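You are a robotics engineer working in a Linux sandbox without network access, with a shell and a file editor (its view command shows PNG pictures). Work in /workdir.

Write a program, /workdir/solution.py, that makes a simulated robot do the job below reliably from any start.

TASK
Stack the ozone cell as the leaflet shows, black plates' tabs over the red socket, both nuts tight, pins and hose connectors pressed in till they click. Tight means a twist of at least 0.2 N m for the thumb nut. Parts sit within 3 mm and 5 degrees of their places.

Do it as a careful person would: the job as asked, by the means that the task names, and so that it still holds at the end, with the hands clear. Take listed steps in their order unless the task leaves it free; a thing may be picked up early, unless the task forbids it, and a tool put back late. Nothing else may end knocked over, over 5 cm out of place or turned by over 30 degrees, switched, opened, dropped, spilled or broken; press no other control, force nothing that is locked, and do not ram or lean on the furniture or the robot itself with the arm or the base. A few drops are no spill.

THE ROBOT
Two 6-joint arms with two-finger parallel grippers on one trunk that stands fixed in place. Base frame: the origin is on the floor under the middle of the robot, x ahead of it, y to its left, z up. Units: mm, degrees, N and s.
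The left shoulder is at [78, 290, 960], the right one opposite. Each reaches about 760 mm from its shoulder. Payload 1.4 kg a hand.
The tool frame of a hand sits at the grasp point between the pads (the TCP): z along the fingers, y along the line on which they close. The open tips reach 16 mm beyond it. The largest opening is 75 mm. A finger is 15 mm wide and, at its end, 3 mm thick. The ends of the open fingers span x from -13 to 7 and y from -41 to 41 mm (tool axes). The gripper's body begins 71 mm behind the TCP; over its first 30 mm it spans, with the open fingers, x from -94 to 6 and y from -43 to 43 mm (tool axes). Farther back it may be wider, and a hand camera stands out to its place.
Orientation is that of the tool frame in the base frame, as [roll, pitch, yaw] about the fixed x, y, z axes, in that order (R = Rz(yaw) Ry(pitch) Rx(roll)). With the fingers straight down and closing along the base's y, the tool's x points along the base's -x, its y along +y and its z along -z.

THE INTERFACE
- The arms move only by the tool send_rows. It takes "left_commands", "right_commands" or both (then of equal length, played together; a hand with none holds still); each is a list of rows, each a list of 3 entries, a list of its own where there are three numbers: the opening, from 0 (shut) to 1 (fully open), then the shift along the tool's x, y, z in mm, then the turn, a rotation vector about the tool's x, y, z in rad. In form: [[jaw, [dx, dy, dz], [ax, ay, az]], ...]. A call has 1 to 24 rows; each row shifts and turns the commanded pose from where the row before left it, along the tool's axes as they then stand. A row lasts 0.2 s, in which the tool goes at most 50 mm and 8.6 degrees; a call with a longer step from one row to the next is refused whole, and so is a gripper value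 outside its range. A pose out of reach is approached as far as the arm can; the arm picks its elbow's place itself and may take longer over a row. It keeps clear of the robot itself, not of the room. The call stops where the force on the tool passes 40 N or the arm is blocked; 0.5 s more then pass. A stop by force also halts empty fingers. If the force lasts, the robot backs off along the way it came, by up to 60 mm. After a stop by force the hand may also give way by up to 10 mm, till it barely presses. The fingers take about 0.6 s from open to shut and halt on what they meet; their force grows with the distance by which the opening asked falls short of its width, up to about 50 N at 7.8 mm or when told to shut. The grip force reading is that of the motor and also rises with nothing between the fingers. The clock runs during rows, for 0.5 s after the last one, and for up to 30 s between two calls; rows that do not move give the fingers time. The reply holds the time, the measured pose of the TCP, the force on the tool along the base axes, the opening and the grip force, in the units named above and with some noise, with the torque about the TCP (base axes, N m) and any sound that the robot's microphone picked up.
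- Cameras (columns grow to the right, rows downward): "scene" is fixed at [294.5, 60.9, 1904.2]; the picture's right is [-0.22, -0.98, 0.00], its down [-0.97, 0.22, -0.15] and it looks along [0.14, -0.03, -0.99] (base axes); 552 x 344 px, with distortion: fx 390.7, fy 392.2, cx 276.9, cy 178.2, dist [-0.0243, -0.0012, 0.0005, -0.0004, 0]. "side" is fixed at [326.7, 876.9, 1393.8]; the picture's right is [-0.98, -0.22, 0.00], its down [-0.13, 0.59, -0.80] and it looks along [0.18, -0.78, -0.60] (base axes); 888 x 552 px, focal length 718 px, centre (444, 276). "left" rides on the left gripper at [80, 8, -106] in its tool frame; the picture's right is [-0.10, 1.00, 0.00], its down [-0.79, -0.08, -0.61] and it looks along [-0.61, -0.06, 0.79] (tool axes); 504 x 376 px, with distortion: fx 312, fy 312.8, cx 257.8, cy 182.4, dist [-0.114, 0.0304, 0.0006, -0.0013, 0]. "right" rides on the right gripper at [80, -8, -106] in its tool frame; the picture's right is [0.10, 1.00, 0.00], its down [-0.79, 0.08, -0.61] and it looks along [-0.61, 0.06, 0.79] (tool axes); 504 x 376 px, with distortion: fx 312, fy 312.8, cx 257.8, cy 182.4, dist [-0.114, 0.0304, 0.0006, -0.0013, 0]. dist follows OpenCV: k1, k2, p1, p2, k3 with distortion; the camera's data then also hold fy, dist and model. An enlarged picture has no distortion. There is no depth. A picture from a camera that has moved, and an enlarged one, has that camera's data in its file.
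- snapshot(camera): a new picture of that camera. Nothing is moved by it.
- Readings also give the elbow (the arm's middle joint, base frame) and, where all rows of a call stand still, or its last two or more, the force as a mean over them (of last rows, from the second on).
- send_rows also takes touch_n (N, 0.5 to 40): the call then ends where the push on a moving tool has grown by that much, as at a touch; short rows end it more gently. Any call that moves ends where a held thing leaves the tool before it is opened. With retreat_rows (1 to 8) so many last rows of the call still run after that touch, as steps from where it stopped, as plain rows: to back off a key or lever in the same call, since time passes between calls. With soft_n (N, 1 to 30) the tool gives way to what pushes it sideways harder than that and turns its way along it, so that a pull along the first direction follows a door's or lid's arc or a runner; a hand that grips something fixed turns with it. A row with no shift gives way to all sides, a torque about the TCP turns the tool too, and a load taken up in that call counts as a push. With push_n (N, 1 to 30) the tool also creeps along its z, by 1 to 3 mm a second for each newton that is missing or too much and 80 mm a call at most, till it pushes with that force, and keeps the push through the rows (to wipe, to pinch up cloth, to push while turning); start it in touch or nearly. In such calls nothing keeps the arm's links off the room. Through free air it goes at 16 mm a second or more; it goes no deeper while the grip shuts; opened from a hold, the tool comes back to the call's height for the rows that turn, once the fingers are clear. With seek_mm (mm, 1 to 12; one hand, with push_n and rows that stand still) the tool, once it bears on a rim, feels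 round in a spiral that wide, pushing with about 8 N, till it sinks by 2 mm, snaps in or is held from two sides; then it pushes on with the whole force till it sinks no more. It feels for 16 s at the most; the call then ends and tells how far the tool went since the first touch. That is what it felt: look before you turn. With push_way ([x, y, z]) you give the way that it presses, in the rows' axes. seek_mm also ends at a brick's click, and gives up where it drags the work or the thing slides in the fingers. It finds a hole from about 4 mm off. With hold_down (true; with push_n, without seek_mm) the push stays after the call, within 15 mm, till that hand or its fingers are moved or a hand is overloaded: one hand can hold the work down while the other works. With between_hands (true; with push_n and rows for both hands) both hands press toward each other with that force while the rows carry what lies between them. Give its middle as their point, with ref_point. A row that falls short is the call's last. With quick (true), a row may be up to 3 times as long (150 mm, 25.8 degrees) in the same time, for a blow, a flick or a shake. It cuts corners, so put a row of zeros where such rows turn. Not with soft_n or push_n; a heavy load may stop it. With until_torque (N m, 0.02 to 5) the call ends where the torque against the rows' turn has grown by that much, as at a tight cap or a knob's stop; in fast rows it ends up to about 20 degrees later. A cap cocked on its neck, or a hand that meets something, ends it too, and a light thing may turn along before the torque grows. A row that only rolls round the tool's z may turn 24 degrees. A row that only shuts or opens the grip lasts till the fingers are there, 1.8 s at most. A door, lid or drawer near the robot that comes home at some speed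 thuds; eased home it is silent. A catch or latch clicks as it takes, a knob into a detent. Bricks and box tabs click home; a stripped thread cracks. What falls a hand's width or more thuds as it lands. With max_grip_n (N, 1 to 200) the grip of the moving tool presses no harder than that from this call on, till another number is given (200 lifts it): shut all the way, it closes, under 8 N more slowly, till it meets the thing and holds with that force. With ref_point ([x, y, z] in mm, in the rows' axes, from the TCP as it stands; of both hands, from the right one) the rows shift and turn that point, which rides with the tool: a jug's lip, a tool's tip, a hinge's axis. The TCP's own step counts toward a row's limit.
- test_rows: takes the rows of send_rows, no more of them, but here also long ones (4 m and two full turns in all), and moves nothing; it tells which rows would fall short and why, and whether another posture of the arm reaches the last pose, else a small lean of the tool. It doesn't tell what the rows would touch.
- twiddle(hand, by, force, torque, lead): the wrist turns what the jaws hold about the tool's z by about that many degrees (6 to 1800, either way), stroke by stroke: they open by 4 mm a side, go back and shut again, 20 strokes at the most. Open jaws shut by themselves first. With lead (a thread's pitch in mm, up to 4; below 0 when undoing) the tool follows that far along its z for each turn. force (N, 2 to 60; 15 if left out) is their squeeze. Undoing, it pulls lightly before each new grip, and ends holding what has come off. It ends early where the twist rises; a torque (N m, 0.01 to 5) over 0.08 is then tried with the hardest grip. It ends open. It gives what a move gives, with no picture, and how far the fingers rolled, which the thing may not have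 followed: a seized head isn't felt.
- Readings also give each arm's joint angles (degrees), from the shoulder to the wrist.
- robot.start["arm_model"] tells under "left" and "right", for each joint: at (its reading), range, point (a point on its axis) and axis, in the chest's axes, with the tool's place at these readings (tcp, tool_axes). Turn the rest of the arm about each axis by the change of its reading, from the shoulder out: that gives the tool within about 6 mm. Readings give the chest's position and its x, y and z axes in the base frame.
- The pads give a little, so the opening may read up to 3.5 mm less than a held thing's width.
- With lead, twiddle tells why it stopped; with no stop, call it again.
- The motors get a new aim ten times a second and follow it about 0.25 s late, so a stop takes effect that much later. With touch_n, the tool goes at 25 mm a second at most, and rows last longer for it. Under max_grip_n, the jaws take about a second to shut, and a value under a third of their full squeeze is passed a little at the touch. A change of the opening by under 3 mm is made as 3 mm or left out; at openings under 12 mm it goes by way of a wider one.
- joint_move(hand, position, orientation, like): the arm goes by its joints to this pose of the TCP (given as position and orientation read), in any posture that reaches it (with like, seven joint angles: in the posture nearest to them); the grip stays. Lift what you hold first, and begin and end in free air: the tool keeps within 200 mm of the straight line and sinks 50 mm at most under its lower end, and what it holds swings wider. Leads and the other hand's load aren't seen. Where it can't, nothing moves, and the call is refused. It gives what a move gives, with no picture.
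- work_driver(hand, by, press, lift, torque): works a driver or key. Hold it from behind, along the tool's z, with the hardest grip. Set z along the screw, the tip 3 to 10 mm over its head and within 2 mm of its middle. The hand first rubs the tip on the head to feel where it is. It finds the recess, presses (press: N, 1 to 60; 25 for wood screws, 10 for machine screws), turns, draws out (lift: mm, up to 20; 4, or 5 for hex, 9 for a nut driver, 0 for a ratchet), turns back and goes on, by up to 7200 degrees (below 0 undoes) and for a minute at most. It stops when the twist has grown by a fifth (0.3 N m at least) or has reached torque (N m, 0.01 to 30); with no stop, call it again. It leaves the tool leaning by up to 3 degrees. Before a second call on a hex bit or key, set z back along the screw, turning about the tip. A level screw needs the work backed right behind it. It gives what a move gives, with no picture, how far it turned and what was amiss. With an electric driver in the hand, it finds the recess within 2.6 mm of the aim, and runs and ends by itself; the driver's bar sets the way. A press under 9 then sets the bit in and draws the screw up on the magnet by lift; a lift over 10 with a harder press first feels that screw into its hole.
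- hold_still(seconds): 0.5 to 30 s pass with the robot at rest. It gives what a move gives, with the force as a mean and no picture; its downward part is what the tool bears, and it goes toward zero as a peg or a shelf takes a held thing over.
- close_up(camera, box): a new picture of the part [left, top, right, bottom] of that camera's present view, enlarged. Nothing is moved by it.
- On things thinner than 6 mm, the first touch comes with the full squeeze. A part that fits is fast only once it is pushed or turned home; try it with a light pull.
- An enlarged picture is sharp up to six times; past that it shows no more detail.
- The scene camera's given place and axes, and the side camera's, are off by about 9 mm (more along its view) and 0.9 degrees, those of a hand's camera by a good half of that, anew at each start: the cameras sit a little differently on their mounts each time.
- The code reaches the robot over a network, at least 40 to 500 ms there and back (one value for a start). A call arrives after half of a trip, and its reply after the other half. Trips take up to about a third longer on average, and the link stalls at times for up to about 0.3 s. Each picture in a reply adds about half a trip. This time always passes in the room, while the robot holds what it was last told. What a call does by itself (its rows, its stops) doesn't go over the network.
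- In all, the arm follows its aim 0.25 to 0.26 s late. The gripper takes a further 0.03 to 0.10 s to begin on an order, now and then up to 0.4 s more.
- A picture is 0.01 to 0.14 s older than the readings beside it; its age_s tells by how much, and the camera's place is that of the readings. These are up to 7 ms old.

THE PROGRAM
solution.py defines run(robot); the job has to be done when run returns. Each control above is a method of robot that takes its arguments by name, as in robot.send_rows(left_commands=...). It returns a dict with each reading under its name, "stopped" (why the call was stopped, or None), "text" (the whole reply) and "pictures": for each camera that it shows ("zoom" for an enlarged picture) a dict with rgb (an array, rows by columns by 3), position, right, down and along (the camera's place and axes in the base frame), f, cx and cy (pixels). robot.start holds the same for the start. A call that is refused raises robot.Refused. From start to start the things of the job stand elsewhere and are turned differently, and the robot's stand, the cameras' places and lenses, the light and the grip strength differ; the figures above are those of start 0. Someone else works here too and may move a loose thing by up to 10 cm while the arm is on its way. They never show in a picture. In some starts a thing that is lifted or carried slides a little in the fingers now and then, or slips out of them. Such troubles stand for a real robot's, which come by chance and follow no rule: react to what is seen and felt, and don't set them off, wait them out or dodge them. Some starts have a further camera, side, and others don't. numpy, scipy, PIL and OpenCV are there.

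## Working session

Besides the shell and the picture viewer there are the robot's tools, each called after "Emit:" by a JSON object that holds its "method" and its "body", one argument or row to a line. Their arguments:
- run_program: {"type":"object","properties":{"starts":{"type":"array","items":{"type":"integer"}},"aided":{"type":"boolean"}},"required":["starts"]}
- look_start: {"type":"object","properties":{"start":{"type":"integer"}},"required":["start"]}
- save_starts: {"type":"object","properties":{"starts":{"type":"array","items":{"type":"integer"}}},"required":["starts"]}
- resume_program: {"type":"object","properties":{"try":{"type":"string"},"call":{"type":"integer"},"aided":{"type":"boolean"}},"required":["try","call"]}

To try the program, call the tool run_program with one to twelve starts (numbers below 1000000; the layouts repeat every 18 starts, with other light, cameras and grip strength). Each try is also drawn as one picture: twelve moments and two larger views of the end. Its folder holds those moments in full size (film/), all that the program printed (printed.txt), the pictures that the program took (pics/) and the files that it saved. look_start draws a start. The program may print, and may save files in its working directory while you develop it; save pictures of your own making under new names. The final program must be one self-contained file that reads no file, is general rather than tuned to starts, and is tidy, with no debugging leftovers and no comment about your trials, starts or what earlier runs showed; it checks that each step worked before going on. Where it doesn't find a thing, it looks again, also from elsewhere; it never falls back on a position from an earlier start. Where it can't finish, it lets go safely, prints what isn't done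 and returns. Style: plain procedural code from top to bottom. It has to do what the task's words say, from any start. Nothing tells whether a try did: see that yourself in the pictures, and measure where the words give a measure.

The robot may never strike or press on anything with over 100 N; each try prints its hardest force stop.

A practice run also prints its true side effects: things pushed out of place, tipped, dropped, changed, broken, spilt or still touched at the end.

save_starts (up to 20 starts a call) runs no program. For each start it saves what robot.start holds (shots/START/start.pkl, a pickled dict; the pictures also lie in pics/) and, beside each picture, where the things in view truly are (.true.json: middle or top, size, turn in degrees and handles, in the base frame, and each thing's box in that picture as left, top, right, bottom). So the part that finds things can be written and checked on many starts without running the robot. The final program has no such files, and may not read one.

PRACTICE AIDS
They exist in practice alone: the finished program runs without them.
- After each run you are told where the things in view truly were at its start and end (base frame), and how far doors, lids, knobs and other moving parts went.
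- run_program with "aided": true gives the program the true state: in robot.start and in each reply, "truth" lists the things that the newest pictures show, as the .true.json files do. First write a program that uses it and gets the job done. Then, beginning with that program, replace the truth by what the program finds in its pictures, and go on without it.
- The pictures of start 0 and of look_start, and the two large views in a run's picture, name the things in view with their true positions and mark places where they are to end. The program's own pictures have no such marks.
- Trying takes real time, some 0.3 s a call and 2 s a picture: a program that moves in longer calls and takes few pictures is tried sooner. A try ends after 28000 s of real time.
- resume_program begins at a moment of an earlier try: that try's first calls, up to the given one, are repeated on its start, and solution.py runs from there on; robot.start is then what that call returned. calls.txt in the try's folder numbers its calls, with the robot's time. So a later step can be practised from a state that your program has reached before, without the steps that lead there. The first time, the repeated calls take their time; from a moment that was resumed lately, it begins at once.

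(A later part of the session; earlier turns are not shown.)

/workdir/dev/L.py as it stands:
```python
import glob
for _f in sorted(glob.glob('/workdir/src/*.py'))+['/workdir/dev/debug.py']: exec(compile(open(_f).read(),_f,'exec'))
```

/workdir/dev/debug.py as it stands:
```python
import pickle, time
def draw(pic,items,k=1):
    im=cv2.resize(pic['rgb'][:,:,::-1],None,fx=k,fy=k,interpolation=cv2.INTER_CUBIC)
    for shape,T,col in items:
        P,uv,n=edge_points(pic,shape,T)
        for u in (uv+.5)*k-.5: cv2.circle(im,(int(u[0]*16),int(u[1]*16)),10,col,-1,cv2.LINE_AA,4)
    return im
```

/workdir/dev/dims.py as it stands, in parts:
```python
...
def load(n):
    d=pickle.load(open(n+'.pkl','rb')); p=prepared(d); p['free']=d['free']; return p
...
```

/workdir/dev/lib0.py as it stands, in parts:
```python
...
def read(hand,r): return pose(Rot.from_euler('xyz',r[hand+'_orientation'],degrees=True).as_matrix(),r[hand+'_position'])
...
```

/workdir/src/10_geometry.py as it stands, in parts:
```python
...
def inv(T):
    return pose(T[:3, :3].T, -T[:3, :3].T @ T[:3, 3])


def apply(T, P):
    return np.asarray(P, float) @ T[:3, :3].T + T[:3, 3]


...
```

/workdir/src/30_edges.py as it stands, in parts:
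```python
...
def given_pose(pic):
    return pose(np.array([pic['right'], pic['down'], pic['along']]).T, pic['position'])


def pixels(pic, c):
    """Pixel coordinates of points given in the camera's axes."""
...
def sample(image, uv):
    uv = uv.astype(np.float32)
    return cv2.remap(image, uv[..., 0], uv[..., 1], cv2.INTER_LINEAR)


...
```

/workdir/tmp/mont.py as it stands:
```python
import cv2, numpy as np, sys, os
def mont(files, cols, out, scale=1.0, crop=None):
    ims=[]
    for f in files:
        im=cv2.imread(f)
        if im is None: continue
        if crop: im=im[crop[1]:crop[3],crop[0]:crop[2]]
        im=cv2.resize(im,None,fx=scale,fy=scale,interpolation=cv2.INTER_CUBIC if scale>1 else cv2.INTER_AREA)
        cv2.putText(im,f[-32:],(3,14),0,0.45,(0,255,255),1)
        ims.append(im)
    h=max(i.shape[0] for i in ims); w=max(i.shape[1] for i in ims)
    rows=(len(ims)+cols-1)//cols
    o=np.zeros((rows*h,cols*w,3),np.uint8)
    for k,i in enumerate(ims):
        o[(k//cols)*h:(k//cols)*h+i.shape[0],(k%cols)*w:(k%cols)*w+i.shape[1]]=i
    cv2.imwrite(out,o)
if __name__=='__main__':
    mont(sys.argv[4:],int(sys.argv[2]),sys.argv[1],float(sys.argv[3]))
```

Emit:
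{"method": "run_program", "body": {
  "starts": [0,1,4,5,6,9,11,13,15,16]
}}

```text
start 0: the program ran to its end; ended at 8 s after 7 calls; force stops 0; side effects: none; picture: runs/018_start0/film.png
truly, at the start (base frame, mm): cell gasket middle [444.0, 368.0, 759.0], turned -89.0 degrees; anode plate middle [610.0, 387.0, 758.0], turned -89.0 degrees; cell gasket middle [527.0, 369.0, 759.0], turned -89.0 degrees; cathode plate middle [693.0, 388.0, 758.0], turned -89.0 degrees; cell gasket middle [400.0, -180.0, 759.0], turned -90.0 degrees; anode plate middle [649.0, -163.0, 758.0], turned -90.0 degrees; cell gasket middle [483.0, -180.0, 759.0], turned -90.0 degrees; cathode plate middle [566.0, -163.0, 758.0], turned -90.0 degrees; cell gasket middle [717.0, 22.0, 759.0], turned -90.0 degrees; end plate middle [667.0, 190.0, 749.0], turned 94.0 degrees; spacer bush middle [481.0, -63.0, 745.0], turned 43.0 degrees; spacer bush middle [380.0, 376.0, 745.0], turned -109.0 degrees; thumb nut middle [440.0, -18.0, 748.0], turned 90.0 degrees; hose connector middle [364.0, -434.0, 748.0], turned -147.0 degrees; red terminal pin middle [471.0, -353.0, 787.0], turned -158.0 degrees; thumb nut middle [413.0, 33.0, 748.0], turned 88.0 degrees
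truly, at the end (base frame, mm): cell gasket middle [444.0, 368.0, 759.0], turned -89.0 degrees; anode plate middle [610.0, 387.0, 758.0], turned -89.0 degrees; cell gasket middle [527.0, 369.0, 759.0], turned -89.0 degrees; cathode plate middle [693.0, 388.0, 758.0], turned -89.0 degrees; cell gasket middle [400.0, -180.0, 759.0], turned -90.0 degrees; anode plate middle [649.0, -163.0, 758.0], turned -90.0 degrees; cell gasket middle [483.0, -180.0, 759.0], turned -90.0 degrees; cathode plate middle [566.0, -163.0, 758.0], turned -90.0 degrees; cell gasket middle [717.0, 22.0, 759.0], turned -90.0 degrees; end plate middle [667.0, 190.0, 749.0], turned 94.0 degrees; spacer bush middle [481.0, -63.0, 745.0], turned 43.0 degrees; spacer bush middle [380.0, 376.0, 745.0], turned -109.0 degrees; thumb nut middle [440.0, -18.0, 748.0], turned 90.0 degrees; hose connector middle [364.0, -434.0, 748.0], turned -147.0 degrees; red terminal pin middle [471.0, -353.0, 787.0], turned -158.0 degrees; thumb nut middle [413.0, 33.0, 748.0], turned 88.0 degrees
[2 2] 4

start 1: the program ran to its end; ended at 8 s after 6 calls; force stops 0; side effects: none; picture: runs/018_start1/film.png
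truly, at the start (base frame, mm): cell gasket middle [73.0, 570.0, 759.0], turned -43.0 degrees; anode plate middle [175.0, 702.0, 758.0], turned -43.0 degrees; cell gasket middle [130.0, 631.0, 759.0], turned -43.0 degrees; cathode plate middle [232.0, 763.0, 758.0], turned -43.0 degrees; cell gasket middle [469.0, 103.0, 759.0], turned -45.0 degrees; anode plate middle [632.0, 292.0, 758.0], turned -45.0 degrees; cell gasket middle [527.0, 162.0, 759.0], turned -45.0 degrees; cathode plate middle [574.0, 233.0, 758.0], turned -45.0 degrees; cell gasket middle [507.0, 428.0, 759.0], turned -49.0 degrees; end plate middle [380.0, 576.0, 749.0], turned -32.0 degrees; spacer bush middle [401.0, 212.0, 745.0], turned -82.0 degrees; spacer bush middle [196.0, 487.0, 745.0], turned 144.0 degrees; thumb nut middle [225.0, 369.0, 748.0], turned -77.0 degrees; hose connector middle [641.0, 230.0, 756.0], turned 124.0 degrees; red terminal pin middle [687.0, 117.0, 787.0], turned -134.0 degrees; thumb nut middle [282.0, 339.0, 748.0], turned -20.0 degrees
truly, at the end (base frame, mm): cell gasket middle [73.0, 570.0, 759.0], turned -43.0 degrees; anode plate middle [175.0, 702.0, 758.0], turned -43.0 degrees; cell gasket middle [130.0, 631.0, 759.0], turned -43.0 degrees; cathode plate middle [232.0, 763.0, 758.0], turned -43.0 degrees; cell gasket middle [469.0, 103.0, 759.0], turned -45.0 degrees; anode plate middle [632.0, 292.0, 758.0], turned -45.0 degrees; cell gasket middle [527.0, 162.0, 759.0], turned -45.0 degrees; cathode plate middle [574.0, 233.0, 758.0], turned -45.0 degrees; cell gasket middle [507.0, 428.0, 759.0], turned -49.0 degrees; end plate middle [380.0, 576.0, 749.0], turned -32.0 degrees; spacer bush middle [401.0, 212.0, 745.0], turned -82.0 degrees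; spacer bush middle [196.0, 487.0, 745.0], turned 144.0 degrees; thumb nut middle [225.0, 369.0, 748.0], turned -77.0 degrees; hose connector middle [641.0, 230.0, 756.0], turned 124.0 degrees; red terminal pin middle [687.0, 117.0, 787.0], turned -134.0 degrees; thumb nut middle [282.0, 339.0, 748.0], turned -20.0 degrees
[1 3] 3

start 4: the program ran to its end; ended at 9 s after 9 calls; force stops 0; side effects: none; picture: runs/018_start4/film.png
truly, at the start (base frame, mm): cell gasket middle [331.0, 463.0, 759.0], turned -96.0 degrees; anode plate middle [498.0, 463.0, 758.0], turned -96.0 degrees; cell gasket middle [414.0, 455.0, 759.0], turned -96.0 degrees; cathode plate middle [580.0, 455.0, 758.0], turned -96.0 degrees; cell gasket middle [290.0, -145.0, 759.0], turned -87.0 degrees; anode plate middle [538.0, -117.0, 758.0], turned -87.0 degrees; cell gasket middle [373.0, -141.0, 759.0], turned -87.0 degrees; cathode plate middle [455.0, -120.0, 758.0], turned -87.0 degrees; cell gasket middle [599.0, 72.0, 759.0], turned -92.0 degrees; end plate middle [610.0, 254.0, 749.0], turned -69.0 degrees; spacer bush middle [353.0, -16.0, 745.0], turned 19.0 degrees; spacer bush middle [392.0, 295.0, 745.0], turned 89.0 degrees; thumb nut middle [283.0, 110.0, 748.0], turned -84.0 degrees; hose connector middle [250.0, 2.0, 748.0], turned 168.0 degrees; red terminal pin middle [428.0, -310.0, 787.0], turned 158.0 degrees; thumb nut middle [276.0, 215.0, 748.0], turned -101.0 degrees
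truly, at the end (base frame, mm): cell gasket middle [331.0, 463.0, 759.0], turned -96.0 degrees; anode plate middle [498.0, 463.0, 758.0], turned -96.0 degrees; cell gasket middle [414.0, 455.0, 759.0], turned -96.0 degrees; cathode plate middle [580.0, 455.0, 758.0], turned -96.0 degrees; cell gasket middle [290.0, -145.0, 759.0], turned -87.0 degrees; anode plate middle [538.0, -117.0, 758.0], turned -87.0 degrees; cell gasket middle [373.0, -141.0, 759.0], turned -87.0 degrees; cathode plate middle [455.0, -120.0, 758.0], turned -87.0 degrees; cell gasket middle [599.0, 72.0, 759.0], turned -92.0 degrees; end plate middle [610.0, 254.0, 749.0], turned -69.0 degrees; spacer bush middle [353.0, -16.0, 745.0], turned 19.0 degrees; spacer bush middle [392.0, 295.0, 745.0], turned 89.0 degrees; thumb nut middle [283.0, 110.0, 748.0], turned -84.0 degrees; hose connector middle [250.0, 2.0, 748.0], turned 168.0 degrees; red terminal pin middle [428.0, -310.0, 787.0], turned 158.0 degrees; thumb nut middle [276.0, 215.0, 748.0], turned -101.0 degrees
[2 3] 6

start 5: the program ran to its end; ended at 10 s after 5 calls; force stops 0; side effects: none; picture: runs/018_start5/film.png
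truly, at the start (base frame, mm): cell gasket middle [437.0, 288.0, 759.0], turned -81.0 degrees; anode plate middle [599.0, 329.0, 758.0], turned -81.0 degrees; cell gasket middle [519.0, 300.0, 759.0], turned -81.0 degrees; cathode plate middle [681.0, 341.0, 758.0], turned -81.0 degrees; cell gasket middle [404.0, -304.0, 759.0], turned -90.0 degrees; anode plate middle [653.0, -286.0, 758.0], turned -90.0 degrees; cell gasket middle [487.0, -304.0, 759.0], turned -90.0 degrees; cathode plate middle [570.0, -286.0, 758.0], turned -90.0 degrees; cell gasket middle [665.0, -90.0, 759.0], turned -90.0 degrees; end plate middle [675.0, 77.0, 749.0], turned -93.0 degrees; spacer bush middle [558.0, 169.0, 745.0], turned -117.0 degrees; spacer bush middle [422.0, 58.0, 745.0], turned 164.0 degrees; thumb nut middle [401.0, -6.0, 748.0], turned 7.0 degrees; hose connector middle [722.0, -352.0, 748.0], turned 55.0 degrees; red terminal pin middle [515.0, -458.0, 787.0], turned -158.0 degrees; thumb nut middle [373.0, 87.0, 748.0], turned -16.0 degrees
truly, at the end (base frame, mm): cell gasket middle [437.0, 288.0, 759.0], turned -81.0 degrees; anode plate middle [599.0, 329.0, 758.0], turned -81.0 degrees; cell gasket middle [519.0, 300.0, 759.0], turned -81.0 degrees; cathode plate middle [681.0, 341.0, 758.0], turned -81.0 degrees; cell gasket middle [404.0, -304.0, 759.0], turned -90.0 degrees; anode plate middle [653.0, -286.0, 758.0], turned -90.0 degrees; cell gasket middle [487.0, -304.0, 759.0], turned -90.0 degrees; cathode plate middle [570.0, -286.0, 758.0], turned -90.0 degrees; cell gasket middle [665.0, -90.0, 759.0], turned -90.0 degrees; end plate middle [675.0, 77.0, 749.0], turned -93.0 degrees; spacer bush middle [558.0, 169.0, 745.0], turned -117.0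 degrees; spacer bush middle [422.0, 58.0, 745.0], turned 164.0 degrees; thumb nut middle [401.0, -6.0, 748.0], turned 7.0 degrees; hose connector middle [722.0, -352.0, 748.0], turned 55.0 degrees; red terminal pin middle [515.0, -458.0, 787.0], turned -158.0 degrees; thumb nut middle [373.0, 87.0, 748.0], turned -16.0 degrees
[1 2] 2

start 6: the program ran to its end; ended at 11 s after 7 calls; force stops 0; side effects: none; picture: runs/018_start6/film.png
truly, at the start (base frame, mm): cell gasket middle [362.0, 343.0, 759.0], turned -84.0 degrees; anode plate middle [525.0, 378.0, 758.0], turned -84.0 degrees; cell gasket middle [444.0, 352.0, 759.0], turned -84.0 degrees; cathode plate middle [608.0, 387.0, 758.0], turned -84.0 degrees; cell gasket middle [412.0, -215.0, 759.0], turned -101.0 degrees; anode plate middle [660.0, -245.0, 758.0], turned -101.0 degrees; cell gasket middle [494.0, -231.0, 759.0], turned -101.0 degrees; cathode plate middle [578.0, -229.0, 758.0], turned -101.0 degrees; cell gasket middle [632.0, -29.0, 759.0], turned -95.0 degrees; end plate middle [623.0, 142.0, 749.0], turned -84.0 degrees; spacer bush middle [365.0, 169.0, 745.0], turned 177.0 degrees; spacer bush middle [442.0, -108.0, 745.0], turned 106.0 degrees; thumb nut middle [379.0, -49.0, 748.0], turned 164.0 degrees; hose connector middle [701.0, -331.0, 748.0], turned -51.0 degrees; red terminal pin middle [533.0, -397.0, 787.0], turned 172.0 degrees; thumb nut middle [372.0, 4.0, 748.0], turned 96.0 degrees
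truly, at the end (base frame, mm): cell gasket middle [362.0, 343.0, 759.0], turned -84.0 degrees; anode plate middle [525.0, 378.0, 758.0], turned -84.0 degrees; cell gasket middle [444.0, 352.0, 759.0], turned -84.0 degrees; cathode plate middle [608.0, 387.0, 758.0], turned -84.0 degrees; cell gasket middle [412.0, -215.0, 759.0], turned -101.0 degrees; anode plate middle [660.0, -245.0, 758.0], turned -101.0 degrees; cell gasket middle [494.0, -231.0, 759.0], turned -101.0 degrees; cathode plate middle [578.0, -229.0, 758.0], turned -101.0 degrees; cell gasket middle [632.0, -29.0, 759.0], turned -95.0 degrees; end plate middle [623.0, 142.0, 749.0], turned -84.0 degrees; spacer bush middle [365.0, 169.0, 745.0], turned 177.0 degrees; spacer bush middle [442.0, -108.0, 745.0], turned 106.0 degrees; thumb nut middle [379.0, -49.0, 748.0], turned 164.0 degrees; hose connector middle [701.0, -331.0, 748.0], turned -51.0 degrees; red terminal pin middle [533.0, -397.0, 787.0], turned 172.0 degrees; thumb nut middle [372.0, 4.0, 748.0], turned 96.0 degrees
[2 2] 4

start 9: the program ran to its end; ended at 8 s after 9 calls; force stops 0; side effects: none; picture: runs/018_start9/film.png
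truly, at the start (base frame, mm): cell gasket middle [356.0, 327.0, 759.0], turned -94.0 degrees; anode plate middle [523.0, 332.0, 758.0], turned -94.0 degrees; cell gasket middle [439.0, 321.0, 759.0], turned -94.0 degrees; cathode plate middle [606.0, 326.0, 758.0], turned -94.0 degrees; cell gasket middle [383.0, -248.0, 759.0], turned -91.0 degrees; anode plate middle [632.0, -234.0, 758.0], turned -91.0 degrees; cell gasket middle [466.0, -249.0, 759.0], turned -91.0 degrees; cathode plate middle [549.0, -233.0, 758.0], turned -91.0 degrees; cell gasket middle [650.0, -49.0, 759.0], turned -95.0 degrees; end plate middle [614.0, 126.0, 749.0], turned -90.0 degrees; spacer bush middle [408.0, -93.0, 745.0], turned 67.0 degrees; spacer bush middle [411.0, 146.0, 745.0], turned 102.0 degrees; thumb nut middle [336.0, 136.0, 748.0], turned -175.0 degrees; hose connector middle [383.0, -454.0, 748.0], turned 147.0 degrees; red terminal pin middle [494.0, -399.0, 787.0], turned -176.0 degrees; thumb nut middle [376.0, 50.0, 748.0], turned 90.0 degrees
truly, at the end (base frame, mm): cell gasket middle [356.0, 327.0, 759.0], turned -94.0 degrees; anode plate middle [523.0, 332.0, 758.0], turned -94.0 degrees; cell gasket middle [439.0, 321.0, 759.0], turned -94.0 degrees; cathode plate middle [606.0, 326.0, 758.0], turned -94.0 degrees; cell gasket middle [383.0, -248.0, 759.0], turned -91.0 degrees; anode plate middle [632.0, -234.0, 758.0], turned -91.0 degrees; cell gasket middle [466.0, -249.0, 759.0], turned -91.0 degrees; cathode plate middle [549.0, -233.0, 758.0], turned -91.0 degrees; cell gasket middle [650.0, -49.0, 759.0], turned -95.0 degrees; end plate middle [614.0, 126.0, 749.0], turned -90.0 degrees; spacer bush middle [408.0, -93.0, 745.0], turned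 67.0 degrees; spacer bush middle [411.0, 146.0, 745.0], turned 102.0 degrees; thumb nut middle [336.0, 136.0, 748.0], turned -175.0 degrees; hose connector middle [383.0, -454.0, 748.0], turned 147.0 degrees; red terminal pin middle [494.0, -399.0, 787.0], turned -176.0 degrees; thumb nut middle [376.0, 50.0, 748.0], turned 90.0 degrees
[2 3] 6

start 11: the program ran to its end; ended at 10 s after 7 calls; force stops 0; side effects: none; picture: runs/018_start11/film.png
truly, at the start (base frame, mm): cell gasket middle [325.0, 472.0, 759.0], turned -99.0 degrees; anode plate middle [491.0, 463.0, 758.0], turned -99.0 degrees; cell gasket middle [407.0, 459.0, 759.0], turned -99.0 degrees; cathode plate middle [573.0, 450.0, 758.0], turned -99.0 degrees; cell gasket middle [300.0, -130.0, 759.0], turned -90.0 degrees; anode plate middle [549.0, -113.0, 758.0], turned -90.0 degrees; cell gasket middle [383.0, -130.0, 759.0], turned -90.0 degrees; cathode plate middle [466.0, -113.0, 758.0], turned -90.0 degrees; cell gasket middle [618.0, 52.0, 759.0], turned -99.0 degrees; end plate middle [610.0, 224.0, 749.0], turned 92.0 degrees; spacer bush middle [350.0, 123.0, 745.0], turned 144.0 degrees; spacer bush middle [300.0, 124.0, 745.0], turned -85.0 degrees; thumb nut middle [379.0, -18.0, 748.0], turned 112.0 degrees; hose connector middle [618.0, -100.0, 748.0], turned -58.0 degrees; red terminal pin middle [567.0, -317.0, 787.0], turned 157.0 degrees; thumb nut middle [253.0, 40.0, 748.0], turned 140.0 degrees
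truly, at the end (base frame, mm): cell gasket middle [325.0, 472.0, 759.0], turned -99.0 degrees; anode plate middle [491.0, 463.0, 758.0], turned -99.0 degrees; cell gasket middle [407.0, 459.0, 759.0], turned -99.0 degrees; cathode plate middle [573.0, 450.0, 758.0], turned -99.0 degrees; cell gasket middle [300.0, -130.0, 759.0], turned -90.0 degrees; anode plate middle [549.0, -113.0, 758.0], turned -90.0 degrees; cell gasket middle [383.0, -130.0, 759.0], turned -90.0 degrees; cathode plate middle [466.0, -113.0, 758.0], turned -90.0 degrees; cell gasket middle [618.0, 52.0, 759.0], turned -99.0 degrees; end plate middle [610.0, 224.0, 749.0], turned 92.0 degrees; spacer bush middle [350.0, 123.0, 745.0], turned 144.0 degrees; spacer bush middle [300.0, 124.0, 745.0], turned -85.0 degrees; thumb nut middle [379.0, -18.0, 748.0], turned 112.0 degrees; hose connector middle [618.0, -100.0, 748.0], turned -58.0 degrees; red terminal pin middle [567.0, -317.0, 787.0], turned 157.0 degrees; thumb nut middle [253.0, 40.0, 748.0], turned 140.0 degrees
[2 2] 4

start 13: the program ran to its end; ended at 10 s after 9 calls; force stops 0; side effects: none; picture: runs/018_start13/film.png
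truly, at the start (base frame, mm): cell gasket middle [342.0, 422.0, 759.0], turned -87.0 degrees; anode plate middle [507.0, 448.0, 758.0], turned -87.0 degrees; cell gasket middle [425.0, 427.0, 759.0], turned -87.0 degrees; cathode plate middle [590.0, 452.0, 758.0], turned -87.0 degrees; cell gasket middle [361.0, -117.0, 759.0], turned -94.0 degrees; anode plate middle [611.0, -117.0, 758.0], turned -94.0 degrees; cell gasket middle [444.0, -123.0, 759.0], turned -94.0 degrees; cathode plate middle [528.0, -112.0, 758.0], turned -94.0 degrees; cell gasket middle [613.0, 60.0, 759.0], turned -87.0 degrees; end plate middle [653.0, 227.0, 749.0], turned -90.0 degrees; spacer bush middle [485.0, 316.0, 745.0], turned 99.0 degrees; spacer bush middle [447.0, 318.0, 745.0], turned -123.0 degrees; thumb nut middle [382.0, 58.0, 748.0], turned 173.0 degrees; hose connector middle [576.0, -92.0, 764.0], turned -107.0 degrees; red terminal pin middle [521.0, -275.0, 787.0], turned -180.0 degrees; thumb nut middle [682.0, -24.0, 748.0], turned 95.0 degrees
truly, at the end (base frame, mm): cell gasket middle [342.0, 422.0, 759.0], turned -87.0 degrees; anode plate middle [507.0, 448.0, 758.0], turned -87.0 degrees; cell gasket middle [425.0, 427.0, 759.0], turned -87.0 degrees; cathode plate middle [590.0, 452.0, 758.0], turned -87.0 degrees; cell gasket middle [361.0, -117.0, 759.0], turned -94.0 degrees; anode plate middle [611.0, -117.0, 758.0], turned -94.0 degrees; cell gasket middle [444.0, -123.0, 759.0], turned -94.0 degrees; cathode plate middle [528.0, -112.0, 758.0], turned -94.0 degrees; cell gasket middle [613.0, 60.0, 759.0], turned -87.0 degrees; end plate middle [653.0, 227.0, 749.0], turned -90.0 degrees; spacer bush middle [485.0, 316.0, 745.0], turned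 99.0 degrees; spacer bush middle [447.0, 318.0, 745.0], turned -123.0 degrees; thumb nut middle [382.0, 58.0, 748.0], turned 173.0 degrees; hose connector middle [576.0, -92.0, 764.0], turned -107.0 degrees; red terminal pin middle [521.0, -275.0, 787.0], turned -180.0 degrees; thumb nut middle [682.0, -24.0, 748.0], turned 95.0 degrees
[2 3] 6

start 15: the program ran to its end; ended at 8 s after 9 calls; force stops 0; side effects: none; picture: runs/018_start15/film.png
truly, at the start (base frame, mm): cell gasket middle [413.0, 400.0, 759.0], turned -75.0 degrees; anode plate middle [569.0, 459.0, 758.0], turned -75.0 degrees; cell gasket middle [493.0, 421.0, 759.0], turned -75.0 degrees; cathode plate middle [649.0, 480.0, 758.0], turned -75.0 degrees; cell gasket middle [372.0, -138.0, 759.0], turned -92.0 degrees; anode plate middle [622.0, -130.0, 758.0], turned -92.0 degrees; cell gasket middle [455.0, -141.0, 759.0], turned -92.0 degrees; cathode plate middle [539.0, -127.0, 758.0], turned -92.0 degrees; cell gasket middle [621.0, 59.0, 759.0], turned -90.0 degrees; end plate middle [612.0, 228.0, 749.0], turned -91.0 degrees; spacer bush middle [356.0, 56.0, 745.0], turned -16.0 degrees; spacer bush middle [374.0, 150.0, 745.0], turned 149.0 degrees; thumb nut middle [403.0, 65.0, 748.0], turned 53.0 degrees; hose connector middle [577.0, -147.0, 763.0], turned -72.0 degrees; red terminal pin middle [594.0, -282.0, 787.0], turned -165.0 degrees; thumb nut middle [417.0, 128.0, 748.0], turned -49.0 degrees
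truly, at the end (base frame, mm): cell gasket middle [413.0, 400.0, 759.0], turned -75.0 degrees; anode plate middle [569.0, 459.0, 758.0], turned -75.0 degrees; cell gasket middle [493.0, 421.0, 759.0], turned -75.0 degrees; cathode plate middle [649.0, 480.0, 758.0], turned -75.0 degrees; cell gasket middle [372.0, -138.0, 759.0], turned -92.0 degrees; anode plate middle [622.0, -130.0, 758.0], turned -92.0 degrees; cell gasket middle [455.0, -141.0, 759.0], turned -92.0 degrees; cathode plate middle [539.0, -127.0, 758.0], turned -92.0 degrees; cell gasket middle [621.0, 59.0, 759.0], turned -90.0 degrees; end plate middle [612.0, 228.0, 749.0], turned -91.0 degrees; spacer bush middle [356.0, 56.0, 745.0], turned -16.0 degrees; spacer bush middle [374.0, 150.0, 745.0], turned 149.0 degrees; thumb nut middle [403.0, 65.0, 748.0], turned 53.0 degrees; hose connector middle [577.0, -147.0, 763.0], turned -72.0 degrees; red terminal pin middle [594.0, -282.0, 787.0], turned -165.0 degrees; thumb nut middle [417.0, 128.0, 748.0], turned -49.0 degrees
[2 3] 6

start 16: the program ran to its end; ended at 9 s after 7 calls; force stops 0; side effects: none; picture: runs/018_start16/film.png
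truly, at the start (base frame, mm): cell gasket middle [381.0, 536.0, 759.0], turned -99.0 degrees; anode plate middle [548.0, 526.0, 758.0], turned -99.0 degrees; cell gasket middle [463.0, 523.0, 759.0], turned -99.0 degrees; cathode plate middle [630.0, 513.0, 758.0], turned -99.0 degrees; cell gasket middle [345.0, -85.0, 759.0], turned -92.0 degrees; anode plate middle [594.0, -77.0, 758.0], turned -92.0 degrees; cell gasket middle [428.0, -88.0, 759.0], turned -92.0 degrees; cathode plate middle [511.0, -74.0, 758.0], turned -92.0 degrees; cell gasket middle [565.0, 135.0, 759.0], turned -82.0 degrees; end plate middle [554.0, 310.0, 749.0], turned -94.0 degrees; spacer bush middle [618.0, 348.0, 745.0], turned -69.0 degrees; spacer bush middle [350.0, 326.0, 745.0], turned 38.0 degrees; thumb nut middle [289.0, 61.0, 748.0], turned 100.0 degrees; hose connector middle [275.0, 110.0, 748.0], turned -87.0 degrees; red terminal pin middle [458.0, -224.0, 787.0], turned -175.0 degrees; thumb nut middle [293.0, 137.0, 748.0], turned -82.0 degrees
truly, at the end (base frame, mm): cell gasket middle [381.0, 536.0, 759.0], turned -99.0 degrees; anode plate middle [548.0, 526.0, 758.0], turned -99.0 degrees; cell gasket middle [463.0, 523.0, 759.0], turned -99.0 degrees; cathode plate middle [630.0, 513.0, 758.0], turned -99.0 degrees; cell gasket middle [345.0, -85.0, 759.0], turned -92.0 degrees; anode plate middle [594.0, -77.0, 758.0], turned -92.0 degrees; cell gasket middle [428.0, -88.0, 759.0], turned -92.0 degrees; cathode plate middle [511.0, -74.0, 758.0], turned -92.0 degrees; cell gasket middle [565.0, 135.0, 759.0], turned -82.0 degrees; end plate middle [554.0, 310.0, 749.0], turned -94.0 degrees; spacer bush middle [618.0, 348.0, 745.0], turned -69.0 degrees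; spacer bush middle [350.0, 326.0, 745.0], turned 38.0 degrees; thumb nut middle [289.0, 61.0, 748.0], turned 100.0 degrees; hose connector middle [275.0, 110.0, 748.0], turned -87.0 degrees; red terminal pin middle [458.0, -224.0, 787.0], turned -175.0 degrees; thumb nut middle [293.0, 137.0, 748.0], turned -82.0 degrees
[2 2] 4
```

```bash
cd /workdir
cat > dev/o2.py <<'E'
exec(open('/workdir/dev/L.py').read())
SS=[0,1,4,5,6,9,11,13,15,16]
def ortho(tiles,z,step=1.5):
    xs,ys=np.meshgrid(np.arange(850,150,-step),np.arange(750,-600,-step),indexing='ij')
    P=np.stack([xs,ys,xs*0+z],-1); acc=np.zeros(P.shape); wt=np.zeros(P.shape[:2])
    for t in tiles:
        uv=pixels(t,apply(inv(given_pose(t)),P)); h,w=t['rgb'].shape[:2]
        k=np.clip(np.minimum(uv,[w-1,h-1]-uv).min(-1),0,20)
        acc+=k[...,None]*sample(t['rgb'],uv); wt+=k
    return (acc/np.maximum(wt,1e-6)[...,None]).astype(np.uint8)
if __name__=='__main__':
  for s in SS:
    d=pickle.load(open(f'runs/018_start{s}/survey.pkl','rb'))
    cv2.imwrite(f'tmp/z{s:02d}.png',ortho(d['tiles'],755)[:,:,::-1])
E
python3 dev/o2.py && python3 tmp/mont.py tmp/m1.png 2 0.85 tmp/z00.png tmp/z01.png tmp/z04.png tmp/z05.png tmp/z06.png tmp/z09.png && python3 tmp/mont.py tmp/m2.png 2 0.85 tmp/z11.png tmp/z13.png tmp/z15.png tmp/z16.png
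```

```text
(no output)
```

View /workdir/tmp/m1.png

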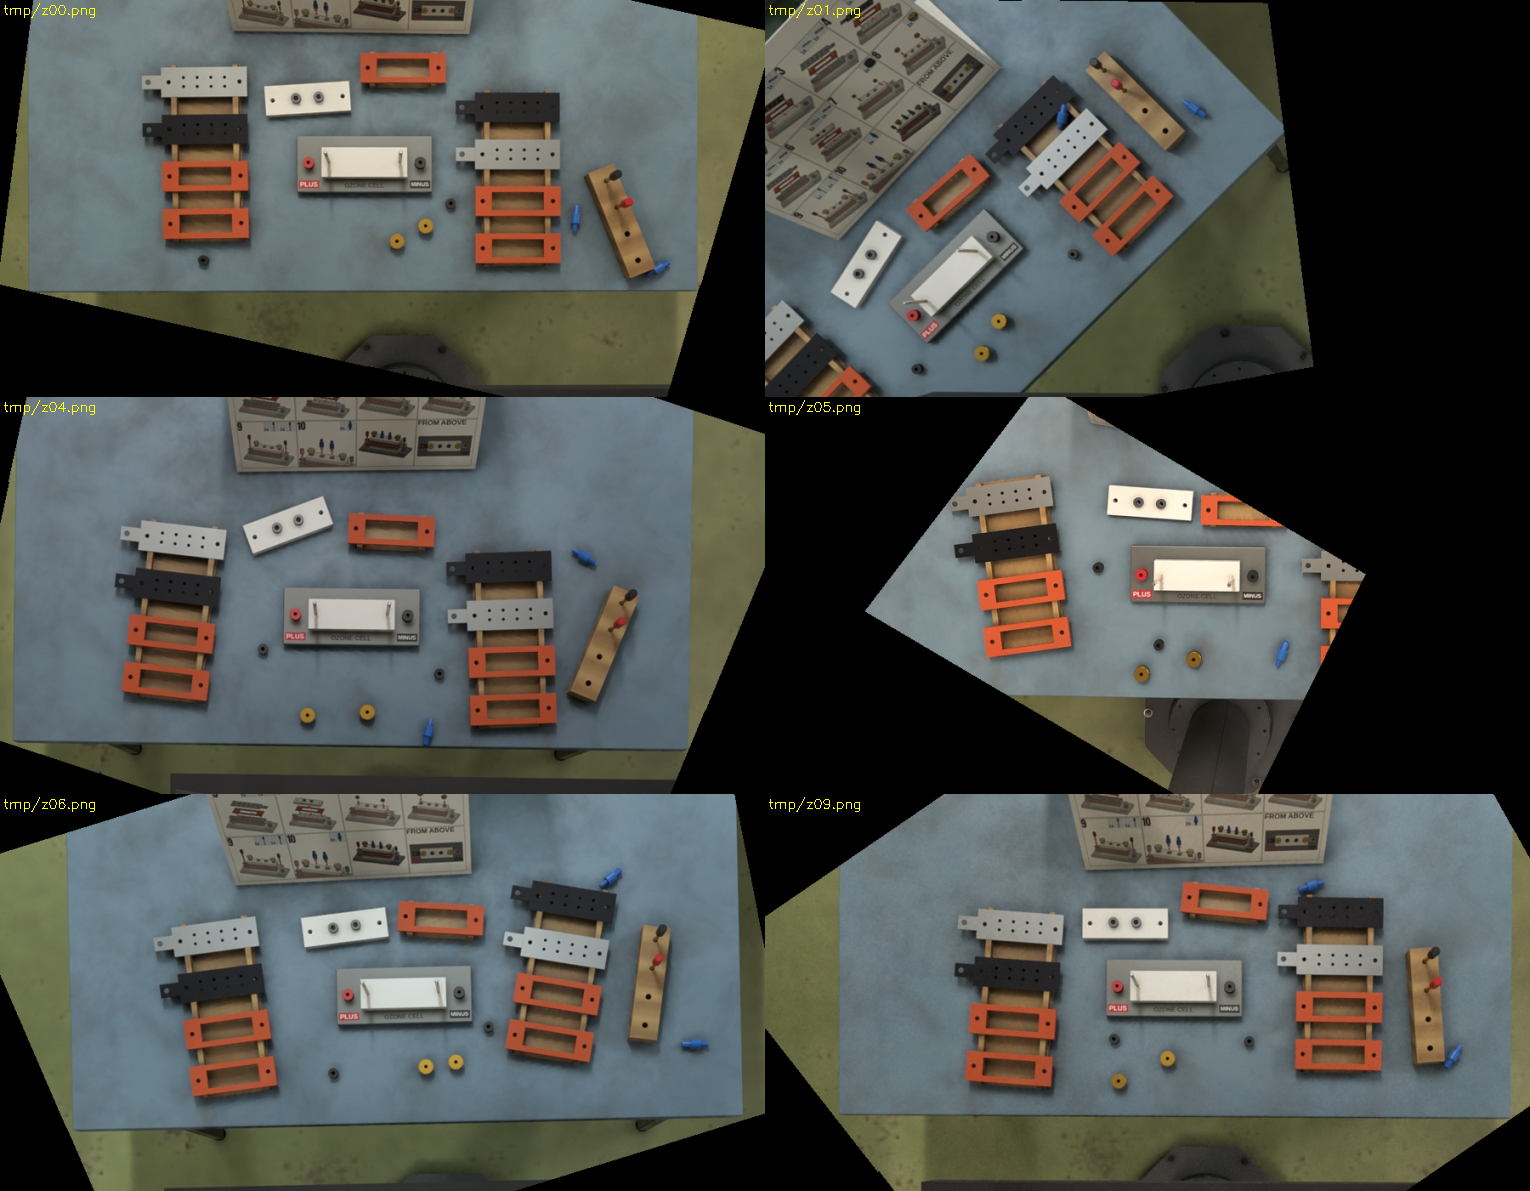

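View /workdir/tmp/m2.png

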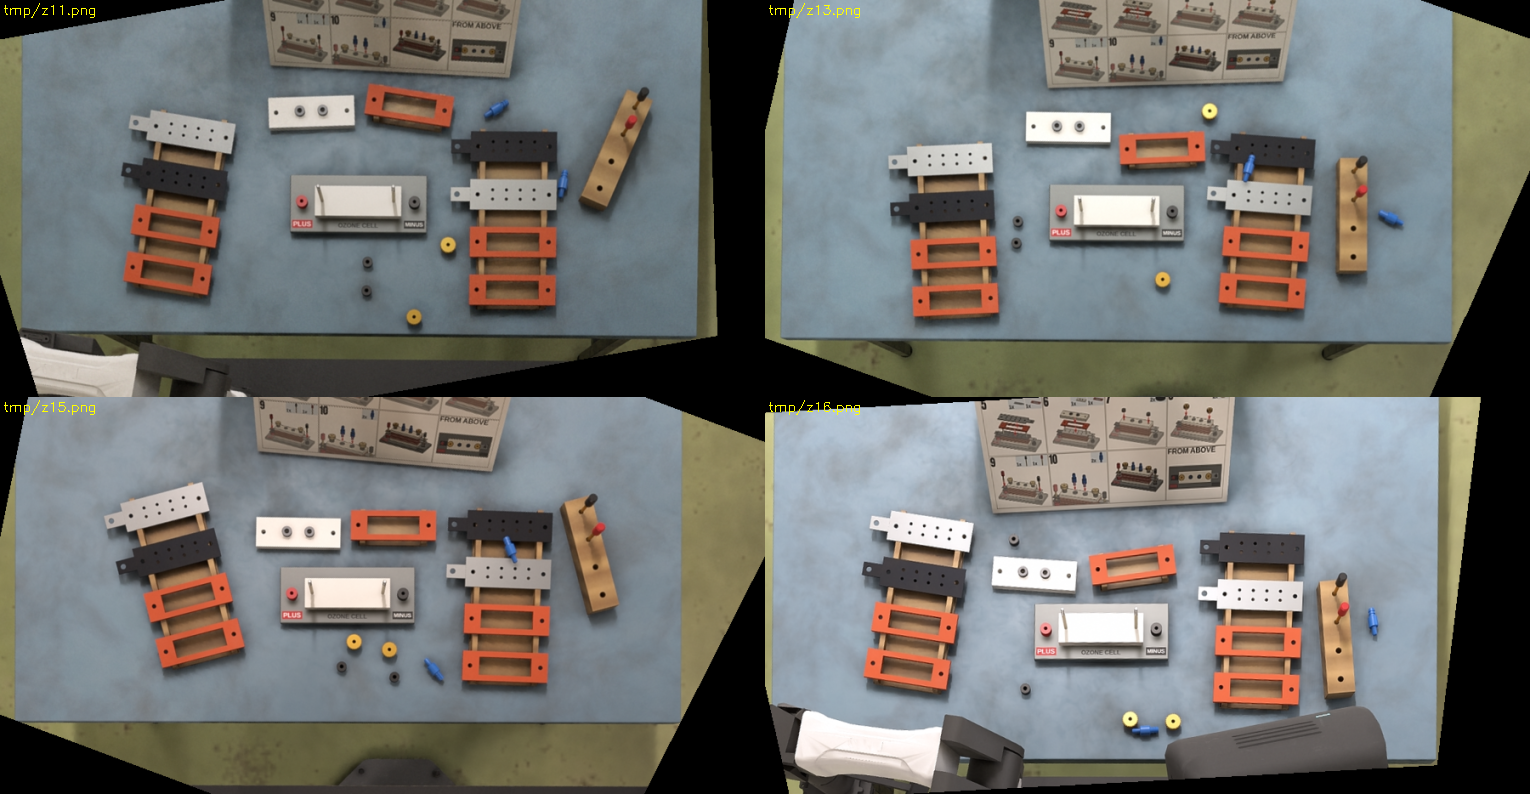

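```bash
cd /workdir && cat dev/dims.py; ls runs/008_start0 | tr '\n' ' '; python3 tmp/mont.py tmp/m1.png 3 0.7 runs/008_start0/b[0-5].png
```

```text
exec(open('/workdir/dev/L.py').read())
import json
np.set_printoptions(precision=2,suppress=True,linewidth=170)
def load(n):
    d=pickle.load(open(n+'.pkl','rb')); p=prepared(d); p['free']=d['free']; return p
def loadj(n):
    d=json.load(open(n+'.json')); d={k:np.array(v) if isinstance(v,list) else v for k,v in d.items()}; d['rgb']=cv2.imread(n+'.png')[:,:,::-1].copy(); p=prepared(d); p['C']=given_pose(p); return p
def score(p,shape,T):
    P,uv,n=edge_points(p,shape,T,2)
    if len(P)==0: return 0
    gx=cv2.remap(p['gx'],uv[:,:1].astype(np.float32),uv[:,1:].astype(np.float32),cv2.INTER_CUBIC)[:,0]; gy=cv2.remap(p['gy'],uv[:,:1].astype(np.float32),uv[:,1:].astype(np.float32),cv2.INTER_CUBIC)[:,0]
    return np.sqrt(norm(gx*n[:,:1]+gy*n[:,1:],axis=1)).mean()
def tune(pics,Ts,make,th,prior,rounds=3,rng=1.5):
    for r in range(rounds):
        for i,p in enumerate(pics): Ts[i]=fit(p,make(th),Ts[i],prior)[0]
        for k in th:
            vs=th[k]+np.arange(-rng,rng+.01,rng/8)
            sc=[sum(score(p,make(dict(th,**{k:v})),T) for p,T in zip(pics,Ts)) for v in vs]
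            th[k]=float(vs[int(np.argmax(sc))])
        rng*=0.6
    print({k:round(v,1) for k,v in th.items()})
    return th
a0.pkl a0.png a1.pkl a1.png a10.pkl a10.png a2.pkl a2.png a3.pkl a3.png a4.pkl a4.png a5.pkl a5.png a6.pkl a6.png a7.pkl a7.png a8.pkl a8.png a9.pkl a9.png b0.pkl b0.png b1.pkl b1.png b2.pkl b2.png b3.pkl b3.png b4.pkl b4.png b5.pkl b5.png calls.txt film film.png pics printed.txt solution.py 
```

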